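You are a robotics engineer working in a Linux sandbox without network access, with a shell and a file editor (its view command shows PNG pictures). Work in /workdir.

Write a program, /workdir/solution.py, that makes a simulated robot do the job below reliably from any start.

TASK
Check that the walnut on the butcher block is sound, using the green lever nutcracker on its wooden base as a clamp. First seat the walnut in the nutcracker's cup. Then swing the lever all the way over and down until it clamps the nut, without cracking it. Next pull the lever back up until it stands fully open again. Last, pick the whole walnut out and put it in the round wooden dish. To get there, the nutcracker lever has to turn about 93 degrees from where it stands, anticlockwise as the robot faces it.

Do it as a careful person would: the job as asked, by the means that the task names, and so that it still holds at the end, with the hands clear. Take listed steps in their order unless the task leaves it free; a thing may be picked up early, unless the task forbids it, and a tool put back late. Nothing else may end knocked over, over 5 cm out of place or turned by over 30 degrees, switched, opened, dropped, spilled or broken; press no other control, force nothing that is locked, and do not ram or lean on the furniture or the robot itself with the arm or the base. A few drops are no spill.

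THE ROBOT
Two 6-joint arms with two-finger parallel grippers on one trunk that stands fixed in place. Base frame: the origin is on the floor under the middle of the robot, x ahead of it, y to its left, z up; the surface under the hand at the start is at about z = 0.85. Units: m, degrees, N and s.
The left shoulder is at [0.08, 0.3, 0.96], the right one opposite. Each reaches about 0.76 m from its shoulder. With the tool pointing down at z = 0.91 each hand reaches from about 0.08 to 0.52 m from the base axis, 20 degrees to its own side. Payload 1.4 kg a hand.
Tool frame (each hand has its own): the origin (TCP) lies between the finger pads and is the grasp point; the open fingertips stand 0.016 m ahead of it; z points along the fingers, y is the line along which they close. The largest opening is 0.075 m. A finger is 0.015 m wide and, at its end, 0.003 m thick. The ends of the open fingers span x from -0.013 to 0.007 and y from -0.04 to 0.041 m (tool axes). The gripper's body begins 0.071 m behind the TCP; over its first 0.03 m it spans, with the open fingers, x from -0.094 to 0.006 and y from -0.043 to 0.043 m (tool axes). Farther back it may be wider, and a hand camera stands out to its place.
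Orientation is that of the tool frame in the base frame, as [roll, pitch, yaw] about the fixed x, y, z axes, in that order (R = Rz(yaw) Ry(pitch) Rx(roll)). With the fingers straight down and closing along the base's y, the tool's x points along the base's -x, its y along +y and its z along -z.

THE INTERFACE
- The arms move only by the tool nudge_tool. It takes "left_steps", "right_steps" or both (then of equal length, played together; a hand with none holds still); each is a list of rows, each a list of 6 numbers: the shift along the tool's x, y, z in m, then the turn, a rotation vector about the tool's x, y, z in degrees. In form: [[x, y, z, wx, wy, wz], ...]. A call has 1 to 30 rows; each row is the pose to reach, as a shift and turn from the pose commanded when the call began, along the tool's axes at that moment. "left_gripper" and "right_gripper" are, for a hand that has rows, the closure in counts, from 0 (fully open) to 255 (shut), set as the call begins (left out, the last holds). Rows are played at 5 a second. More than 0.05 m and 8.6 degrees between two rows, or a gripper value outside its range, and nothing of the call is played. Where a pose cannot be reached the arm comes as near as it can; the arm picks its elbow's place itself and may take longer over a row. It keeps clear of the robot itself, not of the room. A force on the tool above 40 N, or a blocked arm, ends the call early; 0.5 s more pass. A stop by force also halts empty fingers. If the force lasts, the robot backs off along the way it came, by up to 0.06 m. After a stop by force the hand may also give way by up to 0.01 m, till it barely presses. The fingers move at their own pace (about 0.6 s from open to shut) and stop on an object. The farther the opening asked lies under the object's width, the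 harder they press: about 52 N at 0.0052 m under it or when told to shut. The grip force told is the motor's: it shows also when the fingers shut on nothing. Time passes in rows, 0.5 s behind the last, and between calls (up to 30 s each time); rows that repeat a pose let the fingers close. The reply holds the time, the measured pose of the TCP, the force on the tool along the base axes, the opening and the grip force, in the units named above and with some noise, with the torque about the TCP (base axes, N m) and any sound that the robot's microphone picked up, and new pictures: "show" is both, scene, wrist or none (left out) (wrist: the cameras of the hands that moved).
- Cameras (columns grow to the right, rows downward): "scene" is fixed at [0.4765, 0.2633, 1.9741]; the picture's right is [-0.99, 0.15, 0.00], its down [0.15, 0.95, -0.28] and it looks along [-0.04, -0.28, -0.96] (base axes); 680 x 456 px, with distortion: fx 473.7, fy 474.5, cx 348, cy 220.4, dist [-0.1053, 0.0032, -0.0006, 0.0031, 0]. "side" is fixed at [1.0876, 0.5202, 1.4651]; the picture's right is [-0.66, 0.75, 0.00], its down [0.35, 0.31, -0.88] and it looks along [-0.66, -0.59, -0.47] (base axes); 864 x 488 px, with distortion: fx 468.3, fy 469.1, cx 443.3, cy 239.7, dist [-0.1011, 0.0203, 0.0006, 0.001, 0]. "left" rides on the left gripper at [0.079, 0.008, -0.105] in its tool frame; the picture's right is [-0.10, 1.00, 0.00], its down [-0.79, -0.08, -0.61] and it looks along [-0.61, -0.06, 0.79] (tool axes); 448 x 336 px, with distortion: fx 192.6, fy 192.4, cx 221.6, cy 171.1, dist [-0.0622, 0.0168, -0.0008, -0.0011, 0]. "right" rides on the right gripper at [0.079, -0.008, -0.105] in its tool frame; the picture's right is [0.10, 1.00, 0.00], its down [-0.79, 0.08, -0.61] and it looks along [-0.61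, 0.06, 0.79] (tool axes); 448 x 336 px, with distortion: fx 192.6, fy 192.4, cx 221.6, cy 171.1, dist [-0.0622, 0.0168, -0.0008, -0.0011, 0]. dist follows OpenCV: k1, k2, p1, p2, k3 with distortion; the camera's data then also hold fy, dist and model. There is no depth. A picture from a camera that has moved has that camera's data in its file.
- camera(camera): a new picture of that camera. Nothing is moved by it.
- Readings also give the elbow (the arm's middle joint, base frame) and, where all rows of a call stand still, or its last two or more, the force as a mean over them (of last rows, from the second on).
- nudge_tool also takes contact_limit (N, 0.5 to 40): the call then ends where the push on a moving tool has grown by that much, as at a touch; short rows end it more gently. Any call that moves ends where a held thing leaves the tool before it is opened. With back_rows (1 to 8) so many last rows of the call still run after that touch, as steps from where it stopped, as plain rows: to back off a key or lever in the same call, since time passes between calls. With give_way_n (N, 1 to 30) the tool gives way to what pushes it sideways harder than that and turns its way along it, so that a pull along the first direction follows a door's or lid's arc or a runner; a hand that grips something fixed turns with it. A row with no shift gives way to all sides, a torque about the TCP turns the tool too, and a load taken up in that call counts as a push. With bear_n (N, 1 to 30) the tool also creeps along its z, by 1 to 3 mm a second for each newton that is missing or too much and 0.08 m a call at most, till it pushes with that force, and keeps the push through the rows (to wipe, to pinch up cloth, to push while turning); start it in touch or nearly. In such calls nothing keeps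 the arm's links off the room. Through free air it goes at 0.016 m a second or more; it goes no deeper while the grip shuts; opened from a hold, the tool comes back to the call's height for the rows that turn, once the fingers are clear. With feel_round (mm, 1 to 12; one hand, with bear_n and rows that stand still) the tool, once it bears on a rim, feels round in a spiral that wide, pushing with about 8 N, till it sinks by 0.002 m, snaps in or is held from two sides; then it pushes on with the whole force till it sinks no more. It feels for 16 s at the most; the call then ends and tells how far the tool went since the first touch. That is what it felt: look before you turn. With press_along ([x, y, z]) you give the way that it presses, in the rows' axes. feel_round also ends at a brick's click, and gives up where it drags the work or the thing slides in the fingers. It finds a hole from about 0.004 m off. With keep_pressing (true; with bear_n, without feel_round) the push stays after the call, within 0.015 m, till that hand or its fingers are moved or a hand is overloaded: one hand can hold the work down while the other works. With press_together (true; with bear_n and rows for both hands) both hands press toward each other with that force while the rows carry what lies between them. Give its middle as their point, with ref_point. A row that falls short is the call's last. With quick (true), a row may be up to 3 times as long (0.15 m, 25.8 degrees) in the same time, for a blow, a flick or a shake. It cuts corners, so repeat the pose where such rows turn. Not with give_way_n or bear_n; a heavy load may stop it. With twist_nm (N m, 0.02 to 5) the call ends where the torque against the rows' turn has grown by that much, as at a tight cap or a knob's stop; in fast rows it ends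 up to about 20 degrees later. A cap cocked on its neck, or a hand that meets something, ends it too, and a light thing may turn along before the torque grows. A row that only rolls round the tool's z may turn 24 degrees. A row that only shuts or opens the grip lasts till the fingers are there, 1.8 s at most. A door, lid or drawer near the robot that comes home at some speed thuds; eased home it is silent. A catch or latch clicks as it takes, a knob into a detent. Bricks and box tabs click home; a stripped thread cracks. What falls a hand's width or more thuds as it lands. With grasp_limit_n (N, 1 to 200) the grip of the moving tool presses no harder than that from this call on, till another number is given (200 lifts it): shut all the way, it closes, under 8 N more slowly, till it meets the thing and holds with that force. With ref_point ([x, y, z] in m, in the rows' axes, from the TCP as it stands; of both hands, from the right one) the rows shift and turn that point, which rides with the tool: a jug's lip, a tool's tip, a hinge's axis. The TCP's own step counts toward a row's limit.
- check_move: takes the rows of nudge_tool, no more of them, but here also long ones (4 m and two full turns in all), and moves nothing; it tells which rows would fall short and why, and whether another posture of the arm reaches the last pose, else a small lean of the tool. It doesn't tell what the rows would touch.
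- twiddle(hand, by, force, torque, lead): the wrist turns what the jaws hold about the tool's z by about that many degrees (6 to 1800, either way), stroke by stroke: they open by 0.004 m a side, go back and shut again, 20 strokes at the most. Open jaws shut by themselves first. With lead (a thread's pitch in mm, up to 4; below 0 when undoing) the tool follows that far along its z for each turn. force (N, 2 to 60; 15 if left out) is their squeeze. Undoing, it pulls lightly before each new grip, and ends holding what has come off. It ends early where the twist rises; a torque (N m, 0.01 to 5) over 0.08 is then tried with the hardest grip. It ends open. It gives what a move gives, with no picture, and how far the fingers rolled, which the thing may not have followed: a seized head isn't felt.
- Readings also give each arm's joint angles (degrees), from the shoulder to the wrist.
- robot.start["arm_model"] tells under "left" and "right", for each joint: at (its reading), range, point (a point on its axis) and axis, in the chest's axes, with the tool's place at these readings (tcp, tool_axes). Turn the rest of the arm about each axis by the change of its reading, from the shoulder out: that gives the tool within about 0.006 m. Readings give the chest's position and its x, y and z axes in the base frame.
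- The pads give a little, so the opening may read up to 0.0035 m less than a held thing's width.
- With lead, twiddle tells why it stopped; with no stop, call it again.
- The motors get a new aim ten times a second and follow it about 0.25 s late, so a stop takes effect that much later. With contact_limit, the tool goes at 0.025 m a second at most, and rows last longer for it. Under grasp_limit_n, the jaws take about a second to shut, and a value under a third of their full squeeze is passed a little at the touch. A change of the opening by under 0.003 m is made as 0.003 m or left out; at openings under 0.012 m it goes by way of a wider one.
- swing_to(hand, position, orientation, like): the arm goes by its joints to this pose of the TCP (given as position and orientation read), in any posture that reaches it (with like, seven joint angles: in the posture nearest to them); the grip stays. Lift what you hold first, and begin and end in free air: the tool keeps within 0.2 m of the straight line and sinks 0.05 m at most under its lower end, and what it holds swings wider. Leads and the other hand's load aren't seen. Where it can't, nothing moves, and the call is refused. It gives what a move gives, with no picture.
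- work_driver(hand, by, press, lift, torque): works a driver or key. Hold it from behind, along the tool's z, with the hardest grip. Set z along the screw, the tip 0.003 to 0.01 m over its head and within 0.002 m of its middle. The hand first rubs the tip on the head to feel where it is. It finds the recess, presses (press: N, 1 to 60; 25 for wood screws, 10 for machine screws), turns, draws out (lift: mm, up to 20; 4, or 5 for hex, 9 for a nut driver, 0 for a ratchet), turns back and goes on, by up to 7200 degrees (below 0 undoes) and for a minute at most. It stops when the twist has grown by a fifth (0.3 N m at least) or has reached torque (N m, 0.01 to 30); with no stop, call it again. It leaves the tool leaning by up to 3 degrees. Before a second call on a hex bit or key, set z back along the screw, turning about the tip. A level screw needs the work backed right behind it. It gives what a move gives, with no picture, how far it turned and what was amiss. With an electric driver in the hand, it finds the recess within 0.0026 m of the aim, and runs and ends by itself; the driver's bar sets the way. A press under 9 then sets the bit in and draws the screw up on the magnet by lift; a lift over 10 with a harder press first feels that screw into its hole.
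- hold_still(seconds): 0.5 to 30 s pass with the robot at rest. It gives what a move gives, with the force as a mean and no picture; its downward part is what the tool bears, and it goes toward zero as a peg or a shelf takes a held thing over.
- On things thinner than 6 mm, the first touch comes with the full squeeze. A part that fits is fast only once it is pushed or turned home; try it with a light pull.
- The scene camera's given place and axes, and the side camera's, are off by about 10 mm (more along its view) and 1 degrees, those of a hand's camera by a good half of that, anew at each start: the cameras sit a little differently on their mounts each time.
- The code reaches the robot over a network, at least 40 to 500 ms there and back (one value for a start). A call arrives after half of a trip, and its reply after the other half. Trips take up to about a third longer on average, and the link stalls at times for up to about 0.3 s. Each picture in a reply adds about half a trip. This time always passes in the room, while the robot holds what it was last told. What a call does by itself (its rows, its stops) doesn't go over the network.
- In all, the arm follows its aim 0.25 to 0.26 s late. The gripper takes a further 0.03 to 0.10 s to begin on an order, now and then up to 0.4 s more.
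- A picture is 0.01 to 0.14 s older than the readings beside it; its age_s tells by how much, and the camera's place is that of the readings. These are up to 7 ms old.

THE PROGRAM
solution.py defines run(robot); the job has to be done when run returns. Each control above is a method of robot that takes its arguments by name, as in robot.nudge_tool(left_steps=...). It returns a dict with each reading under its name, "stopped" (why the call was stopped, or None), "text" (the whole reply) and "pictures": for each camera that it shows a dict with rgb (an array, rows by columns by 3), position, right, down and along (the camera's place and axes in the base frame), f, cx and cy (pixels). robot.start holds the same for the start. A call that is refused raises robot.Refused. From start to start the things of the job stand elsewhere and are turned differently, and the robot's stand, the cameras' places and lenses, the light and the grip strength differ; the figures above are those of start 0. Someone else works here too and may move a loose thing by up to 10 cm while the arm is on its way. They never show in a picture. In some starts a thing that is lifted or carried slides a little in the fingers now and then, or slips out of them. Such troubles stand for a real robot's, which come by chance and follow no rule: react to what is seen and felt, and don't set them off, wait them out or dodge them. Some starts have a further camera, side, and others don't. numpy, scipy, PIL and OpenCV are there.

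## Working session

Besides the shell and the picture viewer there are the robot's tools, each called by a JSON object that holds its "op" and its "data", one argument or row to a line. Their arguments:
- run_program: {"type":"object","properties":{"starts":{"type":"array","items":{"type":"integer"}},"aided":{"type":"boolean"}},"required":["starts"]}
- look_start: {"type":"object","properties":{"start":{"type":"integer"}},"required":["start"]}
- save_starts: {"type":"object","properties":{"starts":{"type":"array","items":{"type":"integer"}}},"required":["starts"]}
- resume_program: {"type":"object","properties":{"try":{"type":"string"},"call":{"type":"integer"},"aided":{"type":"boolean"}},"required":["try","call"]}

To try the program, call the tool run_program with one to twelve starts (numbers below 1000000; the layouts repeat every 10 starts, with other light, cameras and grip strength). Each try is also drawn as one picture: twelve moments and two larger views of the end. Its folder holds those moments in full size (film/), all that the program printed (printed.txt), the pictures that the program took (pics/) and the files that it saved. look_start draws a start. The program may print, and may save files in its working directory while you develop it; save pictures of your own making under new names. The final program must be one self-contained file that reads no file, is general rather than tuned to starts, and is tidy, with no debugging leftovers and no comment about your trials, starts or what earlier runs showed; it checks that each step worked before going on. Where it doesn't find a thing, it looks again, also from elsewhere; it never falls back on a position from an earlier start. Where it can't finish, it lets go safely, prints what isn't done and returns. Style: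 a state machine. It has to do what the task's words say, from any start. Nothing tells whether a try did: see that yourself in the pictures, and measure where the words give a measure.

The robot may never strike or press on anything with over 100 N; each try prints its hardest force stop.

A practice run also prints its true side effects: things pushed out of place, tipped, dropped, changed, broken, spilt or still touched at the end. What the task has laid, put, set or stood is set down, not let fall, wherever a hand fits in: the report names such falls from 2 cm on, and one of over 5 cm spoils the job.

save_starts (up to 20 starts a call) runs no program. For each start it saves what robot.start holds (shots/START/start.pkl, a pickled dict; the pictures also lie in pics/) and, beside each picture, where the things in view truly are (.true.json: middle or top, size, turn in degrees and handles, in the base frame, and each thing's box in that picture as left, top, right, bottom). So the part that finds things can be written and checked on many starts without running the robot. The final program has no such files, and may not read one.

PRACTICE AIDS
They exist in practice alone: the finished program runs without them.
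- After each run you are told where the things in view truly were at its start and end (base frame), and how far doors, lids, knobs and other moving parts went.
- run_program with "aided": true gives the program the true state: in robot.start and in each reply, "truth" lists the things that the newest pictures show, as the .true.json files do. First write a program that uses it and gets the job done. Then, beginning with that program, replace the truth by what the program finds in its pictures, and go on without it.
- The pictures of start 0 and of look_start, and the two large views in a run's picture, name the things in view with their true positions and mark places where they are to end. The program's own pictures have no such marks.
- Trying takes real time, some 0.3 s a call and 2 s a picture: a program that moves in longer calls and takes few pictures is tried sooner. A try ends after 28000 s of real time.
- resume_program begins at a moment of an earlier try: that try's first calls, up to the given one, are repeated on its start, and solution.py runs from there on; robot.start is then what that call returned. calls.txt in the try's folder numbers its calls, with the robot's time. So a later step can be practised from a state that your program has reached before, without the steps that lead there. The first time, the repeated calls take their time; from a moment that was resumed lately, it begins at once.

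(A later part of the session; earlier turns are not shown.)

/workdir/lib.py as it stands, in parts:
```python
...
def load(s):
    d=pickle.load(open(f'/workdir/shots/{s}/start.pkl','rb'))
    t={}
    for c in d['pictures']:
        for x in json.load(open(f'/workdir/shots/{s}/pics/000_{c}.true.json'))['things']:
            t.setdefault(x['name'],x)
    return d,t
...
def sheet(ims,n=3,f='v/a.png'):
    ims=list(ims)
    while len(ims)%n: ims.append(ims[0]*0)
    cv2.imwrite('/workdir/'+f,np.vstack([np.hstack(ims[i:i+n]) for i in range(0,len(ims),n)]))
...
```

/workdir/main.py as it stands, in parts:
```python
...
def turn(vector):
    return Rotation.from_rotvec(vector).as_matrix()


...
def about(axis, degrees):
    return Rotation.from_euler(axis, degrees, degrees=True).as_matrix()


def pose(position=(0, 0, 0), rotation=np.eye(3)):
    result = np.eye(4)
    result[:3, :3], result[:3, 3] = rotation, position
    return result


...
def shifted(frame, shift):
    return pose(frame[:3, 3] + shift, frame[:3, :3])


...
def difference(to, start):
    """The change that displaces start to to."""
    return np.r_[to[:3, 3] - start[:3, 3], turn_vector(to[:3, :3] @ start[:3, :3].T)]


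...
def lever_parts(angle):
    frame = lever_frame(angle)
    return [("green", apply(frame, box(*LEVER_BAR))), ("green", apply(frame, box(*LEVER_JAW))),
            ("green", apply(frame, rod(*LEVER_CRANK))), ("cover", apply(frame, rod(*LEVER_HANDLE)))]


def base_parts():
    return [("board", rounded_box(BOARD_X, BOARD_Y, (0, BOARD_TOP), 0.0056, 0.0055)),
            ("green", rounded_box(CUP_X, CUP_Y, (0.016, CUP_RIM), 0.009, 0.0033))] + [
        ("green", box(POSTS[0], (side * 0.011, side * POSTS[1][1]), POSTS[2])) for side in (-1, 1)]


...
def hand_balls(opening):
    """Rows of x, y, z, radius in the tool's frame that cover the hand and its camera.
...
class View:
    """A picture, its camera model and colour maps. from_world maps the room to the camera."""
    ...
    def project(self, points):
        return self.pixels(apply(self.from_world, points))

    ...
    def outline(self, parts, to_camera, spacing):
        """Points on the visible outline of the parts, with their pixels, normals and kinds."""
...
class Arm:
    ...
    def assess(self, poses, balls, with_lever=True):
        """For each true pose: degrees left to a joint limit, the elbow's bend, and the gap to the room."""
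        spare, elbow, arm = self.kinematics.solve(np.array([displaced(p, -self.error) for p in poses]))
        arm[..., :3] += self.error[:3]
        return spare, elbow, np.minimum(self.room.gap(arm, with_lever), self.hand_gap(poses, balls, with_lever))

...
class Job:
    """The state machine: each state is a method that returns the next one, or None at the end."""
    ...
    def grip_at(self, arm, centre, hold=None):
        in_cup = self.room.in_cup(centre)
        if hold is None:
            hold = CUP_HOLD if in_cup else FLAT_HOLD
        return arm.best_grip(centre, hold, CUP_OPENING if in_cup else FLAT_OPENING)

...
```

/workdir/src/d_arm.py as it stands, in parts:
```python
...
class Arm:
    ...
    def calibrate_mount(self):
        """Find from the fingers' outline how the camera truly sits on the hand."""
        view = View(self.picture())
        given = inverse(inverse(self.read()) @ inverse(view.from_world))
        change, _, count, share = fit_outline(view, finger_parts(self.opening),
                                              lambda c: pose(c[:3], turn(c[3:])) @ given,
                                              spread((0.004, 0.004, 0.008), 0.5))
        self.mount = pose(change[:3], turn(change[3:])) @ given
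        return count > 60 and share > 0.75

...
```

```bash
cd /workdir && cut -c1-220 runs/004_start20/trace.txt | head -120
```

```text
prepare call 0 t=0.0 nut None true [0.589, 0.304, 0.865] lever 95.0
survey call 6 t=7.0 nut None true [0.589, 0.304, 0.865] lever 95.0
decide call 7 t=7.0 nut [0.589  0.304  0.8645] true [0.589, 0.304, 0.865] lever 95.0
pick call 7 t=7.0 nut [0.589  0.304  0.8645] true [0.589, 0.304, 0.865] lever 95.0
   look 9 left fit 104 0.95 err [-2.5 -0.3 -2.3 -0.9  0.8  1.7] sd [5.5 4.  4.1 1.9 3.  1.8]
   look 12 left fit 54 0.73 err [-11.3  -4.   -8.5   0.2  -2.5   2.4] sd [5.  3.6 3.8 1.9 2.7 1.8]
   SETBACK the left arm has no free way
recover call 12 t=14.9 nut [0.589  0.304  0.8645] true [0.589, 0.304, 0.865] lever 95.0
survey call 13 t=16.9 nut [0.589  0.304  0.8645] true [0.589, 0.304, 0.865] lever 95.0
decide call 15 t=19.8 nut [0.589  0.304  0.8645] true [0.589, 0.304, 0.865] lever 95.0
pick call 15 t=19.8 nut [0.589  0.304  0.8645] true [0.589, 0.304, 0.865] lever 95.0
   look 17 left fit 67 0.83 err [-5.3 -0.3 -4.3 -0.2 -2.7  2.5] sd [4.8 4.7 3.8 1.9 3.  2.2]
   look 20 left fit 49 0.77 err [-4.8 -0.8 -2.9 -0.2 -2.2  2.4] sd [4.3 3.8 3.5 1.8 2.6 2. ]
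   look 22 left fit 47 0.70 err [-4.8 -1.  -1.1 -0.3 -1.6  2.4] sd [3.7 3.2 2.9 1.4 2.2 1.8]
   settle 28 calls 6 miss [ 2.2  0.3 14.9  0.  -0.7 -0. ] lead [ 4.5  0.3 30.7] F [-2.3, 0.6, -1.4] op 0.0599 nut [0.589, 0.304, 0.865]
   settle 29 calls 0 miss [-1.8  0.1  0.9 -0.5  1.  -0.1] lead [-1.8  0.1  0.9] F [4.1, -0.5, 9.4] op 0.0599 nut [0.589, 0.304, 0.865]
place call 31 t=41.0 nut None true [0.589, 0.31, 0.874] lever 95.0
   look 33 left fit 83 0.57 err [20.8 70.3 -4.6  1.9 -0.5  2.4] sd [2.  9.  1.3 0.8 1.5 0.6]
   look 35 left fit 65 0.40 err [20.8 70.3 -4.6  1.9 -0.5  2.4] sd [ 4.8 10.   4.6  0.9  1.6  0.7]
   settle 41 calls 6 miss [ 0.1  0.  10.6 -0.1 -0.3  0. ] lead [ 1.1 -0.1 26.6] F [-2.2, 1.8, -1.6] op 0.0342 nut [0.521, -0.09, 0.895]
   settle 46 calls 4 miss [-0.4  0.3  8.  -0.3 -0.2 -0. ] lead [ 0.7  0.1 24. ] F [6.8, -3.8, 2.7] op 0.0342 nut [0.522, -0.089, 0.882]
   look 49 left fit 102 0.74 err [ 28.4 107.8  -7.3   0.7   2.    2. ] sd [0.9 3.1 0.8 0.6 0.8 0.4]
decide call 49 t=64.6 nut [ 0.523  -0.095   0.8812] true [0.523, -0.095, 0.881] lever 95.0
pick call 49 t=64.6 nut [ 0.523  -0.095   0.8812] true [0.523, -0.095, 0.881] lever 95.0
   look 52 right fit 166 0.59 err [ 23.8 101.1  -0.1   2.1  -0.6   1.1] sd [1.1 0.9 1.1 0.4 0.6 0.6]
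   look 55 right fit 145 0.50 err [ 23.8 101.1  -0.1   2.1  -0.6   1.1] sd [2.9 2.9 2.9 0.5 0.6 0.7]
   look 57 right fit 124 0.54 err [ 24.3 102.2   2.6   2.2  -0.4   1.1] sd [1.1 1.3 1.  0.3 0.5 0.5]
   settle 58 calls 1 miss [ 0.6 -0.6  0.2 -0.1  0.3 -0. ] lead [-1.6 -0.5 -5.1] F [0.4, -0.5, 0.3] op 0.0599 nut [0.521, -0.092, 0.881]
   settle 60 calls 1 miss [-0.1 -0.8 -0.6 -0.1  0.1  0. ] lead [-2.2 -0.1 -4.9] F [0.6, -1.0, 1.6] op 0.0599 nut [0.521, -0.092, 0.881]
   SETBACK the fingers missed the walnut
recover call 61 t=86.9 nut [ 0.521  -0.092   0.8812] true [0.521, -0.092, 0.881] lever 83.6
survey call 62 t=88.5 nut [ 0.521  -0.092   0.8812] true [0.521, -0.092, 0.881] lever 83.6
decide call 64 t=92.0 nut [ 0.521  -0.092   0.8812] true [0.521, -0.092, 0.881] lever 83.6
take_handle call 64 t=92.0 nut [ 0.521  -0.092   0.8812] true [0.521, -0.092, 0.881] lever 83.6
   look 67 right fit 194 0.84 err [-4.1  3.5  1.3  1.3 -0.2  0.3] sd [3.8 2.  3.5 0.4 0.7 0.8]
   settle 69 calls 1 miss [-0.2 -0.7 -1.7 -0.1  0.2 -0.1] lead [ 1.8 -1.   4.5] F [-1.9, -0.8, -2.4] op 0.0749 nut [0.521, -0.092, 0.881]
   settle 72 calls 2 miss [-0.8  0.  -2.4 -0.   0.2  0.1] lead [ 2.   0.6 -3.9] F [-2.0, 0.2, 0.3] op 0.0749 nut [0.521, -0.092, 0.881]
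reopen call 73 t=109.9 nut [ 0.521  -0.092   0.8812] true [0.521, -0.092, 0.881] lever 84.0
survey call 82 t=120.9 nut [ 0.521  -0.092   0.8812] true [0.527, -0.098, 0.881] lever 95.0
decide call 84 t=124.3 nut [ 0.527  -0.098   0.8812] true [0.527, -0.098, 0.881] lever 95.0
pick call 84 t=124.3 nut [ 0.527  -0.098   0.8812] true [0.527, -0.098, 0.881] lever 95.0
   look 86 left fit 28 0.14 err [ 28.4 107.8  -7.3   0.7   2.    2. ] sd [48.8 48.9 48.8  4.1  4.1  4.1]
   SETBACK the left arm has no free way
recover call 87 t=132.5 nut [ 0.527  -0.098   0.8812] true [0.527, -0.098, 0.881] lever 95.0
survey call 88 t=134.2 nut [ 0.527  -0.098   0.8812] true [0.527, -0.098, 0.881] lever 95.0
decide call 90 t=138.0 nut [ 0.527  -0.098   0.8812] true [0.527, -0.098, 0.881] lever 95.0
pick call 90 t=138.0 nut [ 0.527  -0.098   0.8812] true [0.527, -0.098, 0.881] lever 95.0
   look 92 left fit 107 0.67 err [  4.7  10.2 -10.3   1.1   2.7   0.7] sd [1.1 2.2 1.5 1.  0.8 1.3]
   look 95 left fit 102 0.80 err [ 1.3  7.8 -9.3  0.9  2.6  0.8] sd [1.2 2.1 1.1 0.6 0.6 0.9]
   look 97 left fit 71 0.69 err [ 1.1  7.6 -9.3  0.9  2.6  0.8] sd [1.2 2.1 0.8 0.5 0.6 0.8]
   settle 103 calls 6 miss [-0.2  0.9  4.6  0.1  0.1  0.1] lead [ 0.7  3.  20.4] F [0.5, -0.8, 0.0] op 0.0601 nut [0.527, -0.098, 0.881]
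   settle 107 calls 3 miss [-5.4  8.1 -6.5  2.4  2.4  0.3] lead [-10.6  16.1 -13. ] F [-1.7, 1.2, 3.3] op 0.0601 nut [0.527, -0.098, 0.881]
   SETBACK the fingers missed the walnut
recover call 108 t=163.9 nut [ 0.527  -0.098   0.8812] true [0.48, -0.063, 0.88] lever 94.9
survey call 109 t=165.5 nut [ 0.527  -0.098   0.8812] true [0.48, -0.063, 0.88] lever 94.9
decide call 111 t=170.1 nut [ 0.414  -0.045   0.8645] true [0.414, -0.045, 0.865] lever 95.0
pick call 111 t=170.1 nut [ 0.414  -0.045   0.8645] true [0.414, -0.045, 0.865] lever 95.0
   look 113 left fit 95 0.71 err [-2.8 10.8  4.3 -2.8  1.9  1.3] sd [4.4 4.2 7.3 0.8 1.6 1.1]
   look 116 left fit 47 0.22 err [-2.8 10.8  4.3 -2.8  1.9  1.3] sd [5.  4.9 7.7 0.8 1.6 1.1]
   look 118 left fit 49 0.54 err [-3.5 10.8  4.9 -2.8  1.8  1.3] sd [4.8 5.  5.4 0.8 1.4 1.1]
   settle 124 calls 6 miss [ 0.5  0.   8.  -0.1 -0.2  0.1] lead [ 1.6  0.2 23.9] F [2.8, -3.0, 0.6] op 0.0601 nut [0.414, -0.045, 0.865]
   settle 128 calls 3 miss [ 0.4  0.2 -6.3  0.4 -0.3  0.2] lead [  3.6   1.6 -21.9] F [-0.9, 2.0, 14.9] op 0.0599 nut [0.414, -0.045, 0.865]
place call 130 t=196.6 nut None true [0.408, -0.048, 0.869] lever 95.0
   look 132 left fit 26 0.33 err [-3.5 10.8  4.9 -2.8  1.8  1.3] sd [12.2 12.3 12.4  1.4  1.7  1.6]
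   look 134 left fit 19 0.24 err [-3.5 10.8  4.9 -2.8  1.8  1.3] sd [12.2 12.3 12.5  1.4  1.8  1.6]
   settle 140 calls 6 miss [10.4  3.3 11.1  0.  -1.7  1.4] lead [21.   6.5 22.7] F [0.8, -1.2, 3.0] op 0.0331 nut [0.509, -0.14, 0.882]
   settle 145 calls 4 miss [ 7.6  7.  -2.2  1.3 -0.7  1.4] lead [19.3 17.4 -5.6] F [-4.1, 1.9, 6.5] op 0.0331 nut [0.512, -0.144, 0.882]
   look 148 left fit 29 0.30 err [-3.5 10.8  4.9 -2.8  1.8  1.3] sd [12.4 12.4 12.6  1.4  1.8  1.6]
decide call 148 t=217.6 nut [ 0.484  -0.132   0.8812] true [0.484, -0.132, 0.864] lever 95.0
pick call 148 t=217.6 nut [ 0.484  -0.132   0.8812] true [0.484, -0.132, 0.864] lever 95.0
   look 151 left fit 55 0.34 err [-3.5 10.8  4.9 -2.8  1.8  1.3] sd [14.1 14.2 14.3  1.7  2.   1.8]
   look 153 left fit 78 0.55 err [-21.2   4.8 -12.3   0.7  -0.4   0.9] sd [6.9 5.3 2.5 0.7 1.2 1.7]
   settle 159 calls 6 miss [ 1.4  0.5 11.6 -0.3 -0.5 -0. ] lead [ 3.1  2.  27.4] F [4.3, -5.7, 1.2] op 0.0601 nut [0.484, -0.132, 0.864]
   settle 163 calls 3 miss [ 0.5  0.1  3.3 -0.4 -0.2 -0.1] lead [-0.9  6.9 13.4] F [3.7, -3.5, 2.4] op 0.0601 nut [0.484, -0.132, 0.864]
   SETBACK the fingers missed the walnut
recover call 164 t=240.7 nut [ 0.484  -0.132   0.8812] true [0.481, -0.127, 0.864] lever 95.0
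survey call 165 t=241.8 nut [ 0.484  -0.132   0.8812] true [0.481, -0.127, 0.864] lever 95.0
decide call 167 t=246.1 nut [ 0.485  -0.128   0.8645] true [0.485, -0.128, 0.864] lever 95.0
pick call 167 t=246.1 nut [ 0.485  -0.128   0.8645] true [0.485, -0.128, 0.864] lever 95.0
   look 169 right fit 158 0.96 err [ 0.2 -2.   1.8  1.7  0.9 -0.1] sd [1.9 2.3 2.1 0.5 0.8 0.8]
   look 172 right fit 202 0.93 err [ 0.3 -3.   1.2  1.7  1.1 -0.1] sd [1.3 1.3 1.2 0.4 0.6 0.5]
   look 174 right fit 189 0.92 err [-0.3 -3.3  1.   1.7  1.  -0. ] sd [1.2 1.1 1.  0.3 0.5 0.5]
   settle 175 calls 1 miss [-0.3  0.1  0.2  0.1  0.  -0. ] lead [-2.1  1.6 -5.2] F [1.1, -0.9, 1.4] op 0.0598 nut [0.485, -0.128, 0.864]
   settle 177 calls 1 miss [ 0.4  0.1  1.  -0.  -0.  -0.1] lead [-1.   0.2 -6.4] F [1.7, -0.8, 1.9] op 0.0598 nut [0.485, -0.128, 0.864]
place call 179 t=264.0 nut None true [0.483, -0.129, 0.889] lever 95.0
   look 181 right fit 121 0.55 err [ 0.1 -5.8 -5.7  1.4  0.3 -0. ] sd [0.9 1.4 0.9 0.6 0.6 0.7]
   look 183 right fit 115 0.56 err [ 0.1 -6.2 -5.4  1.3  0.2  0. ] sd [0.8 1.2 0.8 0.5 0.5 0.6]
   settle 189 calls 6 miss [ 0.3  0.3 -0.3 -0.   0.  -0.1] lead [ 1.3  0.4 10.2] F [2.6, 1.4, -1.5] op 0.0347 nut [0.571, -0.154, 0.91]
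   settle 194 calls 4 miss [ 0.9  0.4  1.9  0.2 -0.3 -0. ] lead [ 1.2  0.4 -3. ] F [-4.7, -3.9, -0.6] op 0.0347 nut [0.571, -0.154, 0.893]
   look 197 right fit 142 0.68 err [-0.1 -5.3 -5.4  1.4 -0.2 -0. ] sd [0.9 1.1 0.8 0.5 0.5 0.6]
decide call 197 t=285.3 nut [ 0.575  -0.161   0.8855] true [0.575, -0.161, 0.886] lever 95.0
take_handle call 197 t=285.3 nut [ 0.575  -0.161   0.8855] true [0.575, -0.161, 0.886] lever 95.0
   look 200 right fit 275 0.74 err [-0.6  0.5 -0.3  1.1  0.3  1.3] sd [1.8 1.  1.7 0.3 0.6 0.5]
   settle 202 calls 1 miss [-0.4  0.1 -0.5 -0.2 -0.2 -0.1] lead [-0.3  0.1 -6.6] F [-0.2, 1.2, 1.8] op 0.0747 nut [0.575, -0.161, 0.886]
   settle 204 calls 1 miss [ 0.1 -0.5  1.  -0.2 -0.2 -0.1] lead [ 3.7 -0.6 -0.5] F [-7.9, 0.4, -3.1] op 0.0747 nut [0.575, -0.161, 0.886]
clamp call 205 t=302.4 nut [ 0.575  -0.161   0.8855] true [0.575, -0.161, 0.886] lever 95.0
reopen call 222 t=321.7 nut [ 0.575  -0.161   0.8855] true [0.576, -0.161, 0.886] lever 1.4
survey call 232 t=337.6 nut [ 0.575  -0.161   0.8855] true [0.576, -0.161, 0.886] lever 95.0
decide call 234 t=341.0 nut [ 0.576  -0.161   0.8855] true [0.576, -0.161, 0.886] lever 95.0
pick call 234 t=341.0 nut [ 0.576  -0.161   0.8855] true [0.576, -0.161, 0.886] lever 95.0
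   SETBACK the right arm has no free way
recover call 234 t=341.0 nut [ 0.576  -0.161   0.8855] true [0.576, -0.161, 0.886] lever 95.0
survey call 234 t=341.0 nut [ 0.576  -0.161   0.8855] true [0.576, -0.161, 0.886] lever 95.0
decide call 235 t=341.0 nut [ 0.576  -0.161   0.8855] true [0.576, -0.161, 0.886] lever 95.0
pick call 235 t=341.0 nut [ 0.576  -0.161   0.8855] true [0.576, -0.161, 0.886] lever 95.0
   SETBACK the right arm has no free way
recover call 235 t=341.0 nut [ 0.576  -0.161   0.8855] true [0.576, -0.161, 0.886] lever 95.0
survey call 235 t=341.0 nut [ 0.576  -0.161   0.8855] true [0.576, -0.161, 0.886] lever 95.0
decide call 236 t=341.0 nut [ 0.576  -0.161   0.8855] true [0.576, -0.161, 0.886] lever 95.0
pick call 236 t=341.0 nut [ 0.576  -0.161   0.8855] true [0.576, -0.161, 0.886] lever 95.0
   SETBACK the right arm has no free way
recover call 236 t=341.0 nut [ 0.576  -0.161   0.8855] true [0.576, -0.161, 0.886] lever 95.0
survey call 236 t=341.0 nut [ 0.576  -0.161   0.8855] true [0.576, -0.161, 0.886] lever 95.0
decide call 237 t=341.0 nut [ 0.576  -0.161   0.8855] true [0.576, -0.161, 0.886] lever 95.0
pick call 237 t=341.0 nut [ 0.576  -0.161   0.8855] true [0.576, -0.161, 0.886] lever 95.0
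   SETBACK the right arm has no free way
recover call 237 t=341.0 nut [ 0.576  -0.161   0.8855] true [0.576, -0.161, 0.886] lever 95.0
survey call 237 t=341.0 nut [ 0.576  -0.161   0.8855] true [0.576, -0.161, 0.886] lever 95.0
decide call 238 t=341.0 nut [ 0.576  -0.161   0.8855] true [0.576, -0.161, 0.886] lever 95.0
pick call 238 t=341.0 nut [ 0.576  -0.161   0.8855] true [0.576, -0.161, 0.886] lever 95.0
```

View /workdir/runs/004_start20/film.png

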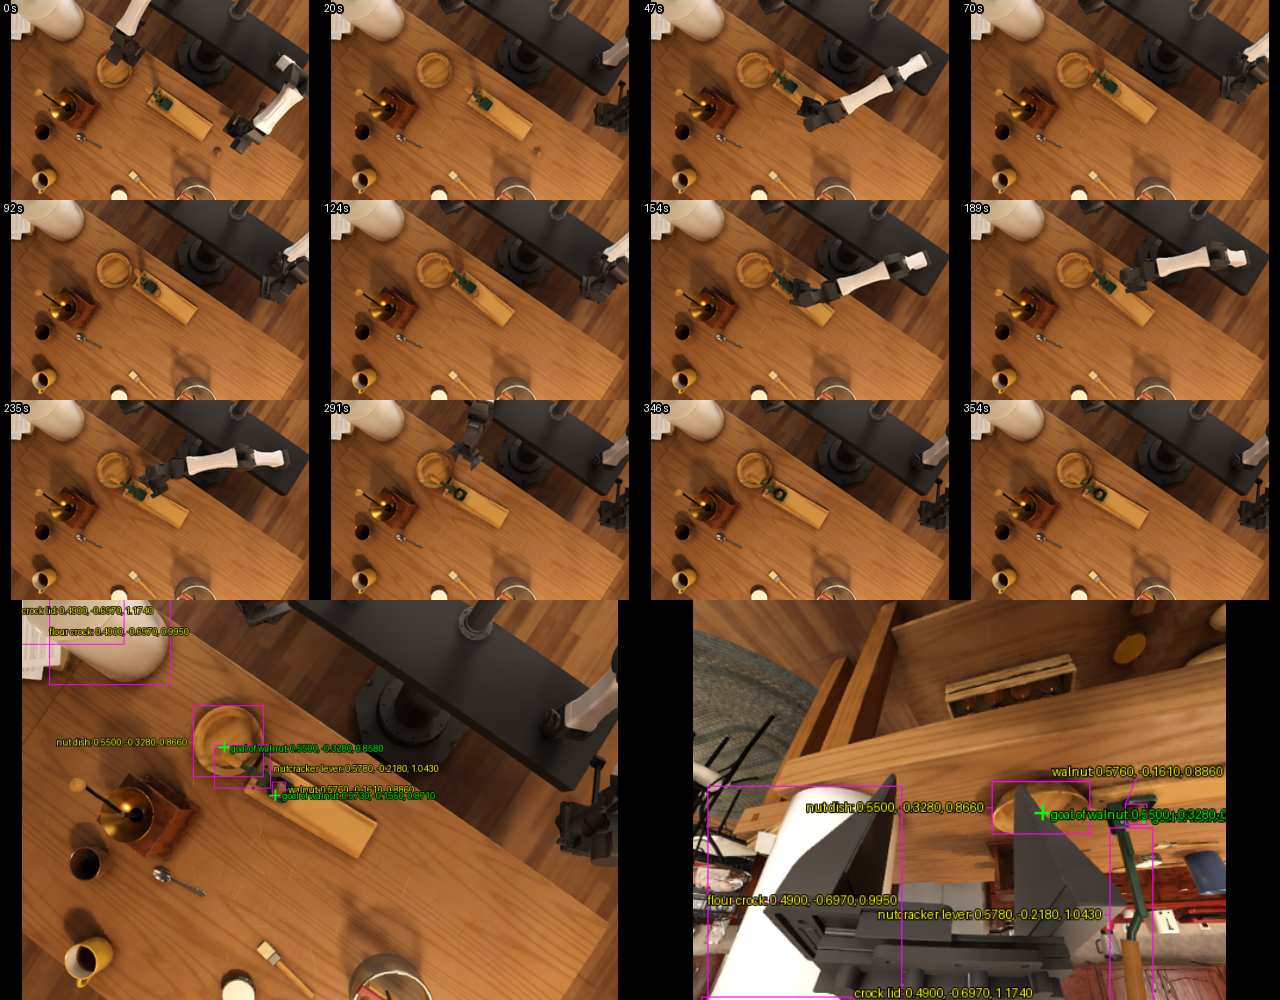

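```bash
cd /workdir && cat > calls.py <<'E'
import pickle,sys,numpy as np,main as m
np.set_printoptions(precision=1,suppress=True,linewidth=200);U=np.r_[[1000]*3,[57.3]*3]
L=pickle.load(open(f'runs/{sys.argv[1]}/log.pkl','rb'));a,b=int(sys.argv[2]),int(sys.argv[3])
rd=lambda r,h:m.pose(r[h+'_position'],m.about('xyz',r[h+'_orientation']))
cmd={h:rd(L['start'],h) for h in('left','right')}
for n,state,name,k,r in L['calls']:
    for h in('left','right'):
        if h+'_steps' in k:
            row=np.array(k[h+'_steps'][-1]);cmd[h]=cmd[h]@m.pose(row[:3],m.turn(np.radians(row[3:])))
            if a<=n<=b:
                print(n,state,h,len(k[h+'_steps']),'t=%.1f'%r['clock'],'read',np.array(r[h+'_position'])*1000,'cmd-read',m.difference(cmd[h],rd(r,h))*U,'F',r[h+'_force'],r[h+'_opening'],r[h+'_gripper_force'],'q',r[h+'_joint angles'] if len(sys.argv)>4 else '')
                t=[l for l in r['text'].split('\n') if not l.startswith(('left_','right_','clock','chest'))]
                if len(sys.argv)>4 and sys.argv[4]=='t': print('     ',' | '.join(t)[:400])
E
python3 calls.py 004_start20 1 49 t | cut -c1-330
```

```text
2 prepare left 5 t=1.9 read [396.8 302.3 970.8] cmd-read [ 0.9  0.4  4.4 -0.  -0.9 -0. ] F [-2.3, -0.4, -2.9] 0.0751 0.0 q [-0.2, 25.0, 0.0, 76.2, 79.5, 90.4, -0.2]
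      left joints allow a turn about the tool's z of: [120.0, -120.0]
3 prepare left 5 t=3.5 read [262.8 401.6 999.6] cmd-read [-2.8 -1.6  0.4 -0.2 -0.2 -0.3] F [0.7, -0.1, 2.0] 0.0751 0.1 q [-26.8, -18.5, 0.0, 115.3, 63.4, 88.0, -6.3]
      left joints allow a turn about the tool's z of: [120.0, -130.0]
5 prepare right 5 t=5.3 read [ 395.4 -301.6  970. ] cmd-read [ 1.9 -0.4  4.2 -0.  -0.8 -0. ] F [-0.7, -1.1, -2.7] 0.0751 0.0 q [-0.3, 24.8, 0.0, 76.7, 79.3, 89.9, -0.3]
      right joints allow a turn about the tool's z of: [120.0, -120.0]
6 prepare right 5 t=7.0 read [ 262.  -398.9 1001. ] cmd-read [-2.  -1.1 -1.   0.2 -0.4  0.3] F [5.0, 0.1, 3.9] 0.0751 0.0 q [-26.3, -18.7, 0.0, 115.2, 63.9, 88.2, -5.7]
      right joints allow a turn about the tool's z of: [130.0, -120.0]
8 pick left 14 t=12.0 read [556.2 304.7 939. ] cmd-read [ 1.2 -0.9 -3.6 -0.1  0.7 -0.6] F [-10.8, 0.7, -3.6] 0.0751 0.0 q [-0.5, 43.5, 0.0, 54.0, 61.8, 90.2, 0.5]
      left joints allow a turn about the tool's z of: [120.0, -120.0]
10 pick left 3 t=13.7 read [556.8 303.6 939.2] cmd-read [ 0.6  0.2 -3.8 -0.1  0.6 -0.5] F [-3.9, 0.1, -0.1] 0.0599 0.1 q [-0.4, 43.9, 0.0, 53.2, 62.4, 90.3, 0.5]
      left joints allow a turn about the tool's z of: [120.0, -120.0]
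11 pick left 3 t=14.9 read [586.8 306.1 936.5] cmd-read [ 0.4 -1.9 -3.8  0.1  0.7 -0.2] F [-14.0, 1.0, -3.9] 0.0599 0.0 q [-0.4, 54.9, 0.0, 34.1, 69.6, 90.3, -1.6]
      left joints allow a turn about the tool's z of: [120.0, -120.0]
13 recover left 5 t=16.9 read [584.4 305.4 952.1] cmd-read [ 2.4  0.7 24.4 -0.2 -0.7  0. ] F [-6.2, 0.3, -1.1] 0.0599 0.1 q [-0.3, 60.9, 0.0, 18.5, 79.8, 90.5, -1.6]
      left hand out of reach, approached as far as the arm can: row 3 (row 3: the arm can't take that pose from this posture; short by 0.006 m and 0.0 degrees) | left joints allow a turn about the tool's z of: [120.0, -120.0]
14 survey left 11 t=19.8 read [277.5 404.9 990.1] cmd-read [-6.2 -0.9 18.4 -0.8  0.4  0.2] F [3.8, 2.1, 3.4] 0.0599 0.0 q [-25.1, -14.0, 0.0, 114.1, 61.6, 88.8, -7.8]
      left joints allow a turn about the tool's z of: [120.0, -130.0]
16 pick left 14 t=24.7 read [559.5 305.7 924.4] cmd-read [ 0.8  2.  19.  -0.4  0.3 -0.5] F [-11.3, 0.4, -1.9] 0.0599 0.1 q [-0.7, 40.3, 0.0, 63.3, 52.6, 89.3, -2.1]
      left joints allow a turn about the tool's z of: [120.0, -120.0]
18 pick left 3 t=26.2 read [559.6 305.6 924.5] cmd-read [ 0.7  2.1 18.9 -0.4  0.3 -0.5] F [-6.7, -1.3, -1.3] 0.0599 0.0 q [-0.7, 40.3, 0.0, 63.3, 52.6, 89.2, -2.1]
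      left joints allow a turn about the tool's z of: [120.0, -120.0]
19 pick left 3 t=27.4 read [589.  305.8 916. ] cmd-read [ 0.5 -1.6 18.2 -0.1  0.5 -0.6] F [-10.2, 0.4, -3.1] 0.0599 0.0 q [-0.7, 49.6, 0.0, 49.0, 57.5, 89.2, -2.1]
      left joints allow a turn about the tool's z of: [110.0, -120.0]
21 pick left 2 t=28.7 read [586.3 306.7 872.4] cmd-read [ 2.6 -1.9 25.5 -0.1 -0.7 -0.5] F [14.8, -0.3, 1.7] 0.0599 0.0 q [-0.8, 49.7, 0.0, 58.7, 48.6, 89.3, -2.2]
      left joints allow a turn about the tool's z of: [120.0, -120.0]
23 pick left 2 t=30.0 read [586.8 305.1 872.6] cmd-read [ 3.8 -1.3 32.3  0.  -1.5 -0.2] F [-0.3, 1.0, -1.4] 0.0599 0.0 q [-0.6, 49.5, 0.0, 59.0, 48.2, 89.1, -2.5]
      left joints allow a turn about the tool's z of: [110.0, -120.0]
24 pick left 2 t=31.0 read [588.9 304.8 873.7] cmd-read [ 1.9 -0.5 31.2  0.1 -0.9 -0.1] F [9.4, 0.6, -0.1] 0.0599 0.0 q [-0.6, 48.9, 0.0, 60.0, 46.9, 89.1, -2.5]
      left joints allow a turn about the tool's z of: [120.0, -120.0]
25 pick left 2 t=32.0 read [586.5 305.  873.7] cmd-read [ 3.4 -0.3 31.3  0.  -1.2 -0. ] F [-2.5, 0.3, -1.9] 0.0599 0.0 q [-0.6, 48.9, 0.0, 59.8, 47.6, 89.2, -2.5]
      left joints allow a turn about the tool's z of: [120.0, -120.0]
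26 pick left 2 t=33.0 read [586.5 305.  873.8] cmd-read [ 4.1 -0.2 31.1  0.  -1.3 -0. ] F [-2.5, 0.2, -1.6] 0.0599 0.0 q [-0.6, 48.9, 0.0, 59.8, 47.6, 89.2, -2.5]
      left joints allow a turn about the tool's z of: [120.0, -120.0]
27 pick left 2 t=34.0 read [586.6 304.9 874. ] cmd-read [ 4.4 -0.  30.9 -0.  -1.4 -0. ] F [-1.9, 0.0, -2.1] 0.0599 0.1 q [-0.6, 48.9, 0.0, 59.8, 47.6, 89.2, -2.5]
      left joints allow a turn about the tool's z of: [120.0, -120.0]
28 pick left 2 t=35.0 read [586.7 304.7 874.1] cmd-read [ 4.5  0.3 30.7 -0.  -1.4 -0. ] F [-2.3, 0.6, -1.4] 0.0599 0.0 q [-0.6, 48.9, 0.0, 59.8, 47.6, 89.2, -2.5]
      left joints allow a turn about the tool's z of: [120.0, -120.0]
29 pick left 6 t=36.8 read [590.7 304.9 870.1] cmd-read [-1.8  0.1  0.9 -0.5  1.  -0.1] F [4.1, -0.5, 9.4] 0.0599 0.0 q [-0.4, 48.2, 0.0, 62.2, 44.1, 89.7, -2.5]
      left joints allow a turn about the tool's z of: [120.0, -120.0]
30 pick left 6 t=39.6 read [592.6 307.  870.3] cmd-read [-3.7 -2.   0.7 -1.   1.8 -0.1] F [3.3, 0.7, 7.1] 0.0344 25.3 q [-0.5, 47.8, 0.0, 63.3, 42.6, 90.2, -2.7]
      left joints allow a turn about the tool's z of: [120.0, -120.0]
31 pick left 4 t=41.0 read [590.7 308.2 880.6] cmd-read [ 1.9 -1.2 24.7 -0.1 -0.8 -0.1] F [-9.5, -1.0, -1.9] 0.0344 25.5 q [-0.6, 47.8, 0.0, 60.7, 46.0, 90.3, -2.7]
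      left joints allow a turn about the tool's z of: [110.0, -120.0]
32 place left 24 t=46.8 read [543.6 -26.2 912.7] cmd-read [ 0.5 -0.5 20.3  0.  -0.  -0.6] F [-14.2, 6.8, -2.4] 0.0344 25.3 q [27.7, 56.0, 0.0, 43.3, 49.6, 58.1, -39.0]
      left joints allow a turn about the tool's z of: [80.0, -160.0]
34 place left 8 t=49.3 read [515.2 -97.  901.1] cmd-read [ 3.4 -1.  20.3 -0.2 -0.2  0.5] F [-7.5, 5.5, -0.7] 0.0344 25.3 q [35.3, 57.0, 0.0, 45.8, 40.6, 60.8, -31.8]
      left joints allow a turn about the tool's z of: [80.0, -150.0]
36 place left 3 t=50.8 read [519.3 -99.5 911.6] cmd-read [ 1.9  0.8 20.6  0.3  0.2  0.6] F [-6.0, 5.2, -1.9] 0.0344 25.0 q [35.2, 57.7, 0.0, 42.3, 42.4, 60.8, -31.4]
      left joints allow a turn about the tool's z of: [80.0, -150.0]
37 place left 2 t=51.8 read [518.3 -97.9 910.5] cmd-read [ 1.8  0.5 21.9  0.2  0.2  0.4] F [-3.0, 3.2, -0.4] 0.0344 25.6 q [35.3, 57.7, 0.0, 42.3, 42.9, 61.1, -31.4]
      left joints allow a turn about the tool's z of: [80.0, -150.0]
38 place left 2 t=52.8 read [518.3 -97.9 910.5] cmd-read [ 1.6  0.3 21.9  0.1  0.2  0.3] F [-3.1, 1.2, -0.4] 0.0344 24.2 q [35.3, 57.7, 0.0, 42.3, 42.9, 61.1, -31.4]
      left joints allow a turn about the tool's z of: [80.0, -150.0]
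39 place left 2 t=53.8 read [518.1 -97.5 911.9] cmd-read [ 1.6 -0.3 20.5 -0.   0.1  0.2] F [-6.5, 3.7, -1.0] 0.0344 24.9 q [35.2, 57.9, 0.0, 41.6, 43.6, 61.0, -31.4]
      left joints allow a turn about the tool's z of: [80.0, -150.0]
40 place left 2 t=54.8 read [518.6 -98.  911.8] cmd-read [ 1.3 -0.2 20.6 -0.1  0.   0.3] F [-7.5, 4.4, -2.1] 0.0344 25.3 q [35.2, 58.1, 0.0, 41.2, 43.7, 61.0, -31.4]
      left joints allow a turn about the tool's z of: [80.0, -150.0]
41 place left 2 t=55.8 read [518.5 -98.  905.8] cmd-read [ 1.1 -0.1 26.6 -0.2 -0.3  0.2] F [-2.2, 1.8, -1.6] 0.0342 25.1 q [35.2, 58.3, 0.0, 42.3, 42.7, 61.0, -31.4]
      left joints allow a turn about the tool's z of: [80.0, -150.0]
42 place left 7 t=57.8 read [517.2 -99.9 892.5] cmd-read [1.4 1.9 8.9 1.1 0.2 0.3] F [4.4, -1.7, 5.6] 0.0342 25.2 q [35.3, 56.6, 0.0, 49.2, 36.2, 60.3, -31.1]
      left joints allow a turn about the tool's z of: [80.0, -150.0]
43 place left 3 t=59.0 read [516.9 -96.3 892.7] cmd-read [ 3.1  0.3 17.7  0.9 -0.1  0.3] F [-7.5, 5.3, -1.0] 0.0342 24.7 q [35.2, 57.2, 0.0, 47.3, 38.8, 61.0, -31.4]
      left joints allow a turn about the tool's z of: [80.0, -150.0]
44 place left 2 t=60.0 read [518.6 -97.6 897.9] cmd-read [ 2.7 -0.2 19.3  0.5 -0.3  0.2] F [-7.2, 5.3, -0.4] 0.0342 25.5 q [35.3, 58.2, 0.0, 44.1, 41.0, 61.2, -31.4]
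      left joints allow a turn about the tool's z of: [80.0, -150.0]
45 place left 2 t=61.0 read [519.2 -97.8 893.4] cmd-read [ 1.6 -0.3 23.9  0.1 -0.4  0.2] F [3.1, -2.0, 0.6] 0.0342 24.9 q [35.2, 58.3, 0.0, 45.0, 40.0, 61.2, -31.4]
      left joints allow a turn about the tool's z of: [80.0, -150.0]
46 place left 2 t=62.0 read [519.  -98.3 893.4] cmd-read [ 0.7  0.1 24.  -0.2 -0.5  0.1] F [6.8, -3.8, 2.7] 0.0342 25.1 q [35.3, 58.3, 0.0, 45.0, 39.9, 61.2, -31.4]
      left joints allow a turn about the tool's z of: [80.0, -150.0]
47 place left 3 t=63.4 read [518.2 -98.4 893.3] cmd-read [ 1.5  0.2 24.1 -0.  -0.4  0.1] F [7.1, -2.6, 1.6] 0.0482 0.0 q [35.3, 57.8, 0.0, 46.0, 39.3, 61.1, -31.3]
      left joints allow a turn about the tool's z of: [80.0, -150.0]
48 place left 3 t=64.6 read [517.7 -98.9 919.8] cmd-read [ 0.5  0.5 18.5  0.3  0.4  0. ] F [-12.8, 9.1, -2.3] 0.0482 0.0 q [35.4, 57.6, 0.0, 40.6, 44.4, 61.1, -31.3]
      left joints allow a turn about the tool's z of: [80.0, -150.0]
```

```bash
cd /workdir && cat > ov.py <<'E'
import pickle,sys,numpy as np,cv2,main as m
from lib import sheet
def mkview(v):
    w=m.View(v['pic']);w.from_world=v['from_world'];w.covers=v['covers'];return w
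def overlay(v,k=1.5,w=None):
    w=w or mkview(v);im=cv2.resize(v['pic']['rgb'][...,::-1],None,fx=k,fy=k,interpolation=cv2.INTER_CUBIC)
    if v['kind']=='look':
        _,px,_,kinds=w.outline(m.base_parts()+m.lever_parts(v['lever']),w.from_world@v['cracker'],4)
        for p,kd in zip(px,kinds): cv2.circle(im,tuple(((p+.5)*k*16-8).astype(int)),14,(255,255,0) if kd=='green' else (255,0,255),-1,cv2.LINE_AA,4)
    if 'walnut' in v['truth']:
        p=w.project(np.array(v['truth']['walnut']['centre']));cv2.drawMarker(im,tuple(int(x) for x in np.clip((p+.5)*k,-50,3000)),(0,255,0),0,8)
    cv2.putText(im,'%s %s %d %s'%(v['state'],v['cam'],v['n'],'' if v.get('located',True) else 'LOST'),(5,im.shape[0]-8),0,.6,(0,255,255),2)
    return im
if __name__=='__main__':
    L=pickle.load(open(f'runs/{sys.argv[1]}/log.pkl','rb'));ns=[int(x) for x in sys.argv[2:]]
    V=[v for v in L['views'] if v['kind']=='look' and (not ns or v['n'] in ns)]
    k=1.5 if len(V)<=6 else 1
    sheet([overlay(v,k) for v in V],2 if k>1 else (3 if len(V)<=12 else 4))
E
python3 ov.py 004_start20 22 33 35 49 181 197
```

```text
(no output)
```

View /workdir/v/a.png

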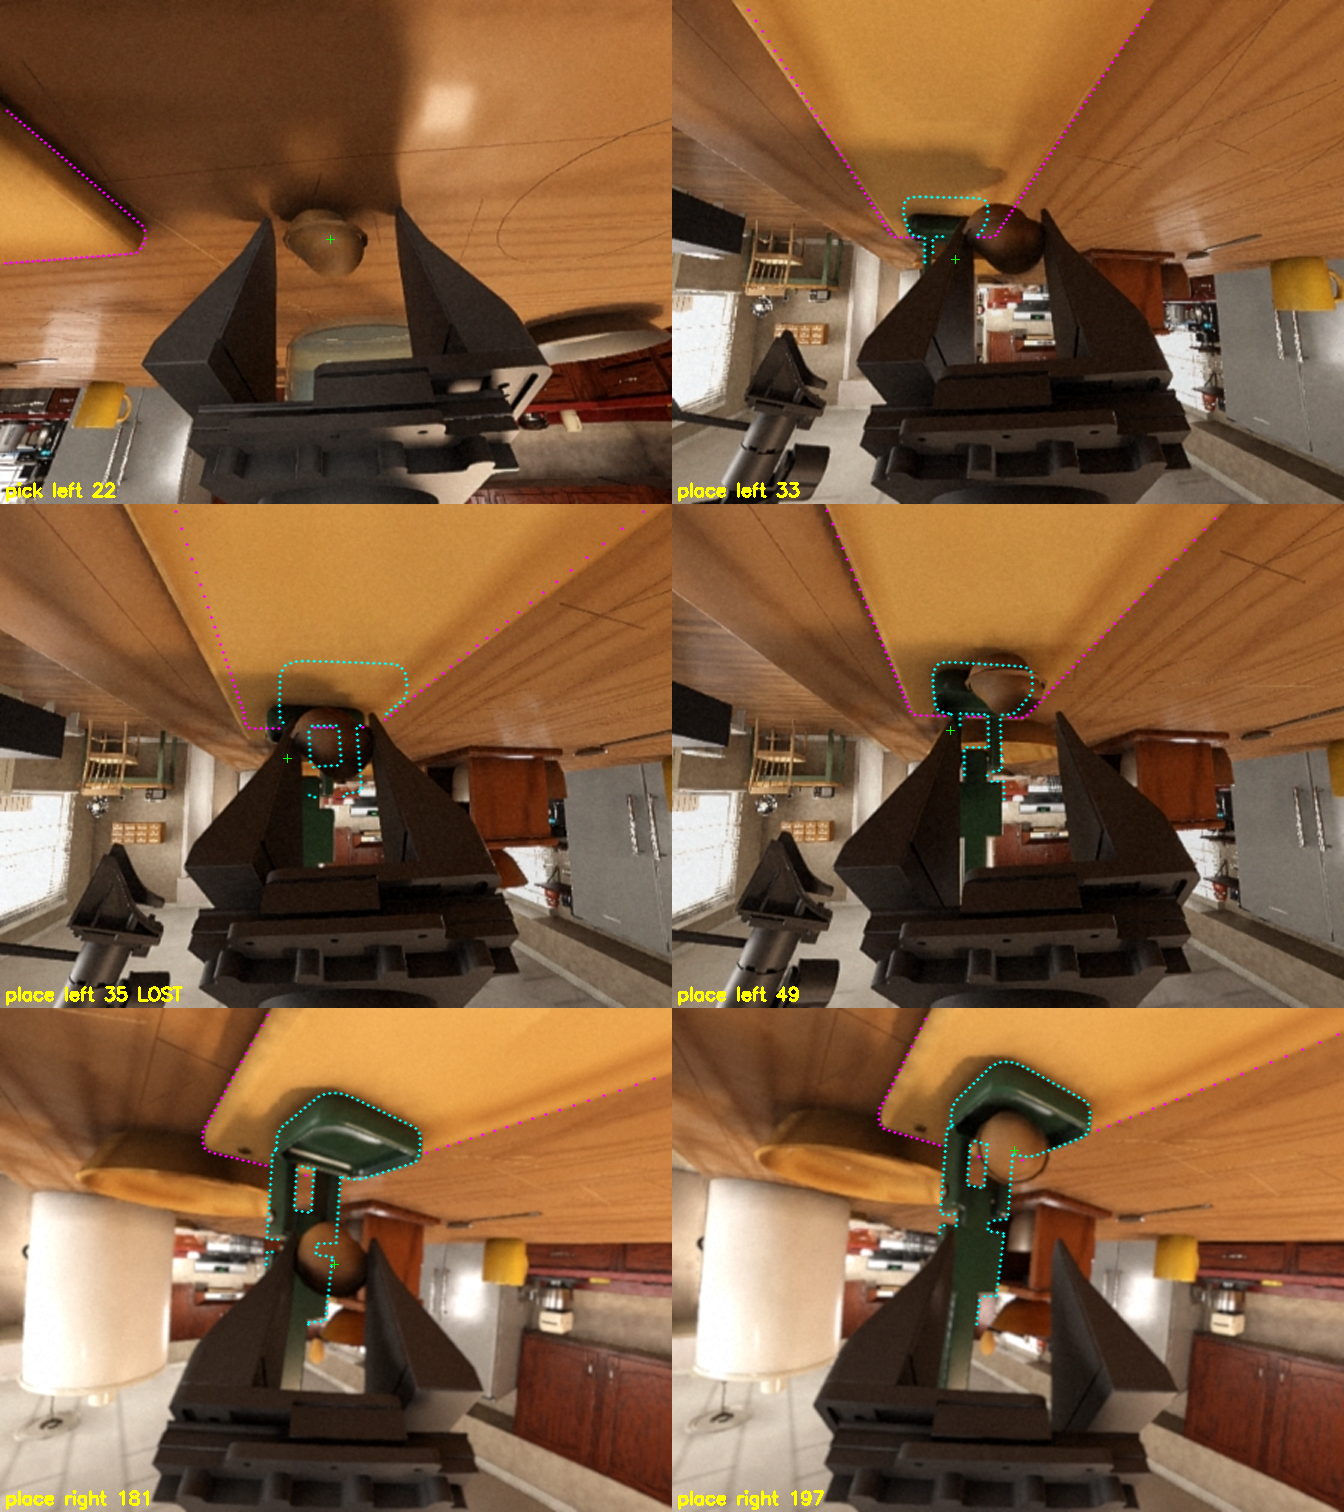

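```bash
cd /workdir && cat > t9.py <<'E'
from lib import *
import main as m,time
np.set_printoptions(precision=3,suppress=True,linewidth=170)
class F: pass
st,T=load(0);rb=F();rb.start=st;j=m.Job(rb);room=j.room
room.cracker=m.pose((.573,-.155,.85),m.about('z',94));room.dish=np.array(T['nut dish']['centre']);room.nut=np.array([.576,-.161,.8855])
a=j.arms[1];g,w=j.grip_at(a,room.nut);z=g[:3,2];print(np.degrees(np.arctan2(z[1],z[0])),np.degrees(np.arccos(-z[2])),w)
for up,back in((0,0),(.025,0),(.06,0),(.065,.08),(.05,.04)):
    p=m.shifted(g,up*m.UP-back*z*(1,1,0));print(up,back,a.assess(np.array([p]),m.hand_balls(.05)))
print(np.degrees(a.kinematics.limits))
E
python3 t9.py
```

```text
-54.90284484180929 59.00000000000001 14.210952047645522
0 0 (array([25.268]), array([50.731]), array([0.006]))
0.025 0 (array([19.765]), array([45.375]), array([0.009]))
0.06 0 (array([9.78]), array([33.209]), array([0.015]))
0.065 0.08 (array([-1.]), array([21.076]), array([0.077]))
0.05 0.04 (array([3.397]), array([30.756]), array([0.047]))
[[-148.  173.]
 [ -88.  118.]
 [   2.  175.]
 [ -88.   88.]
 [   2.  178.]
 [-118.  118.]]
```

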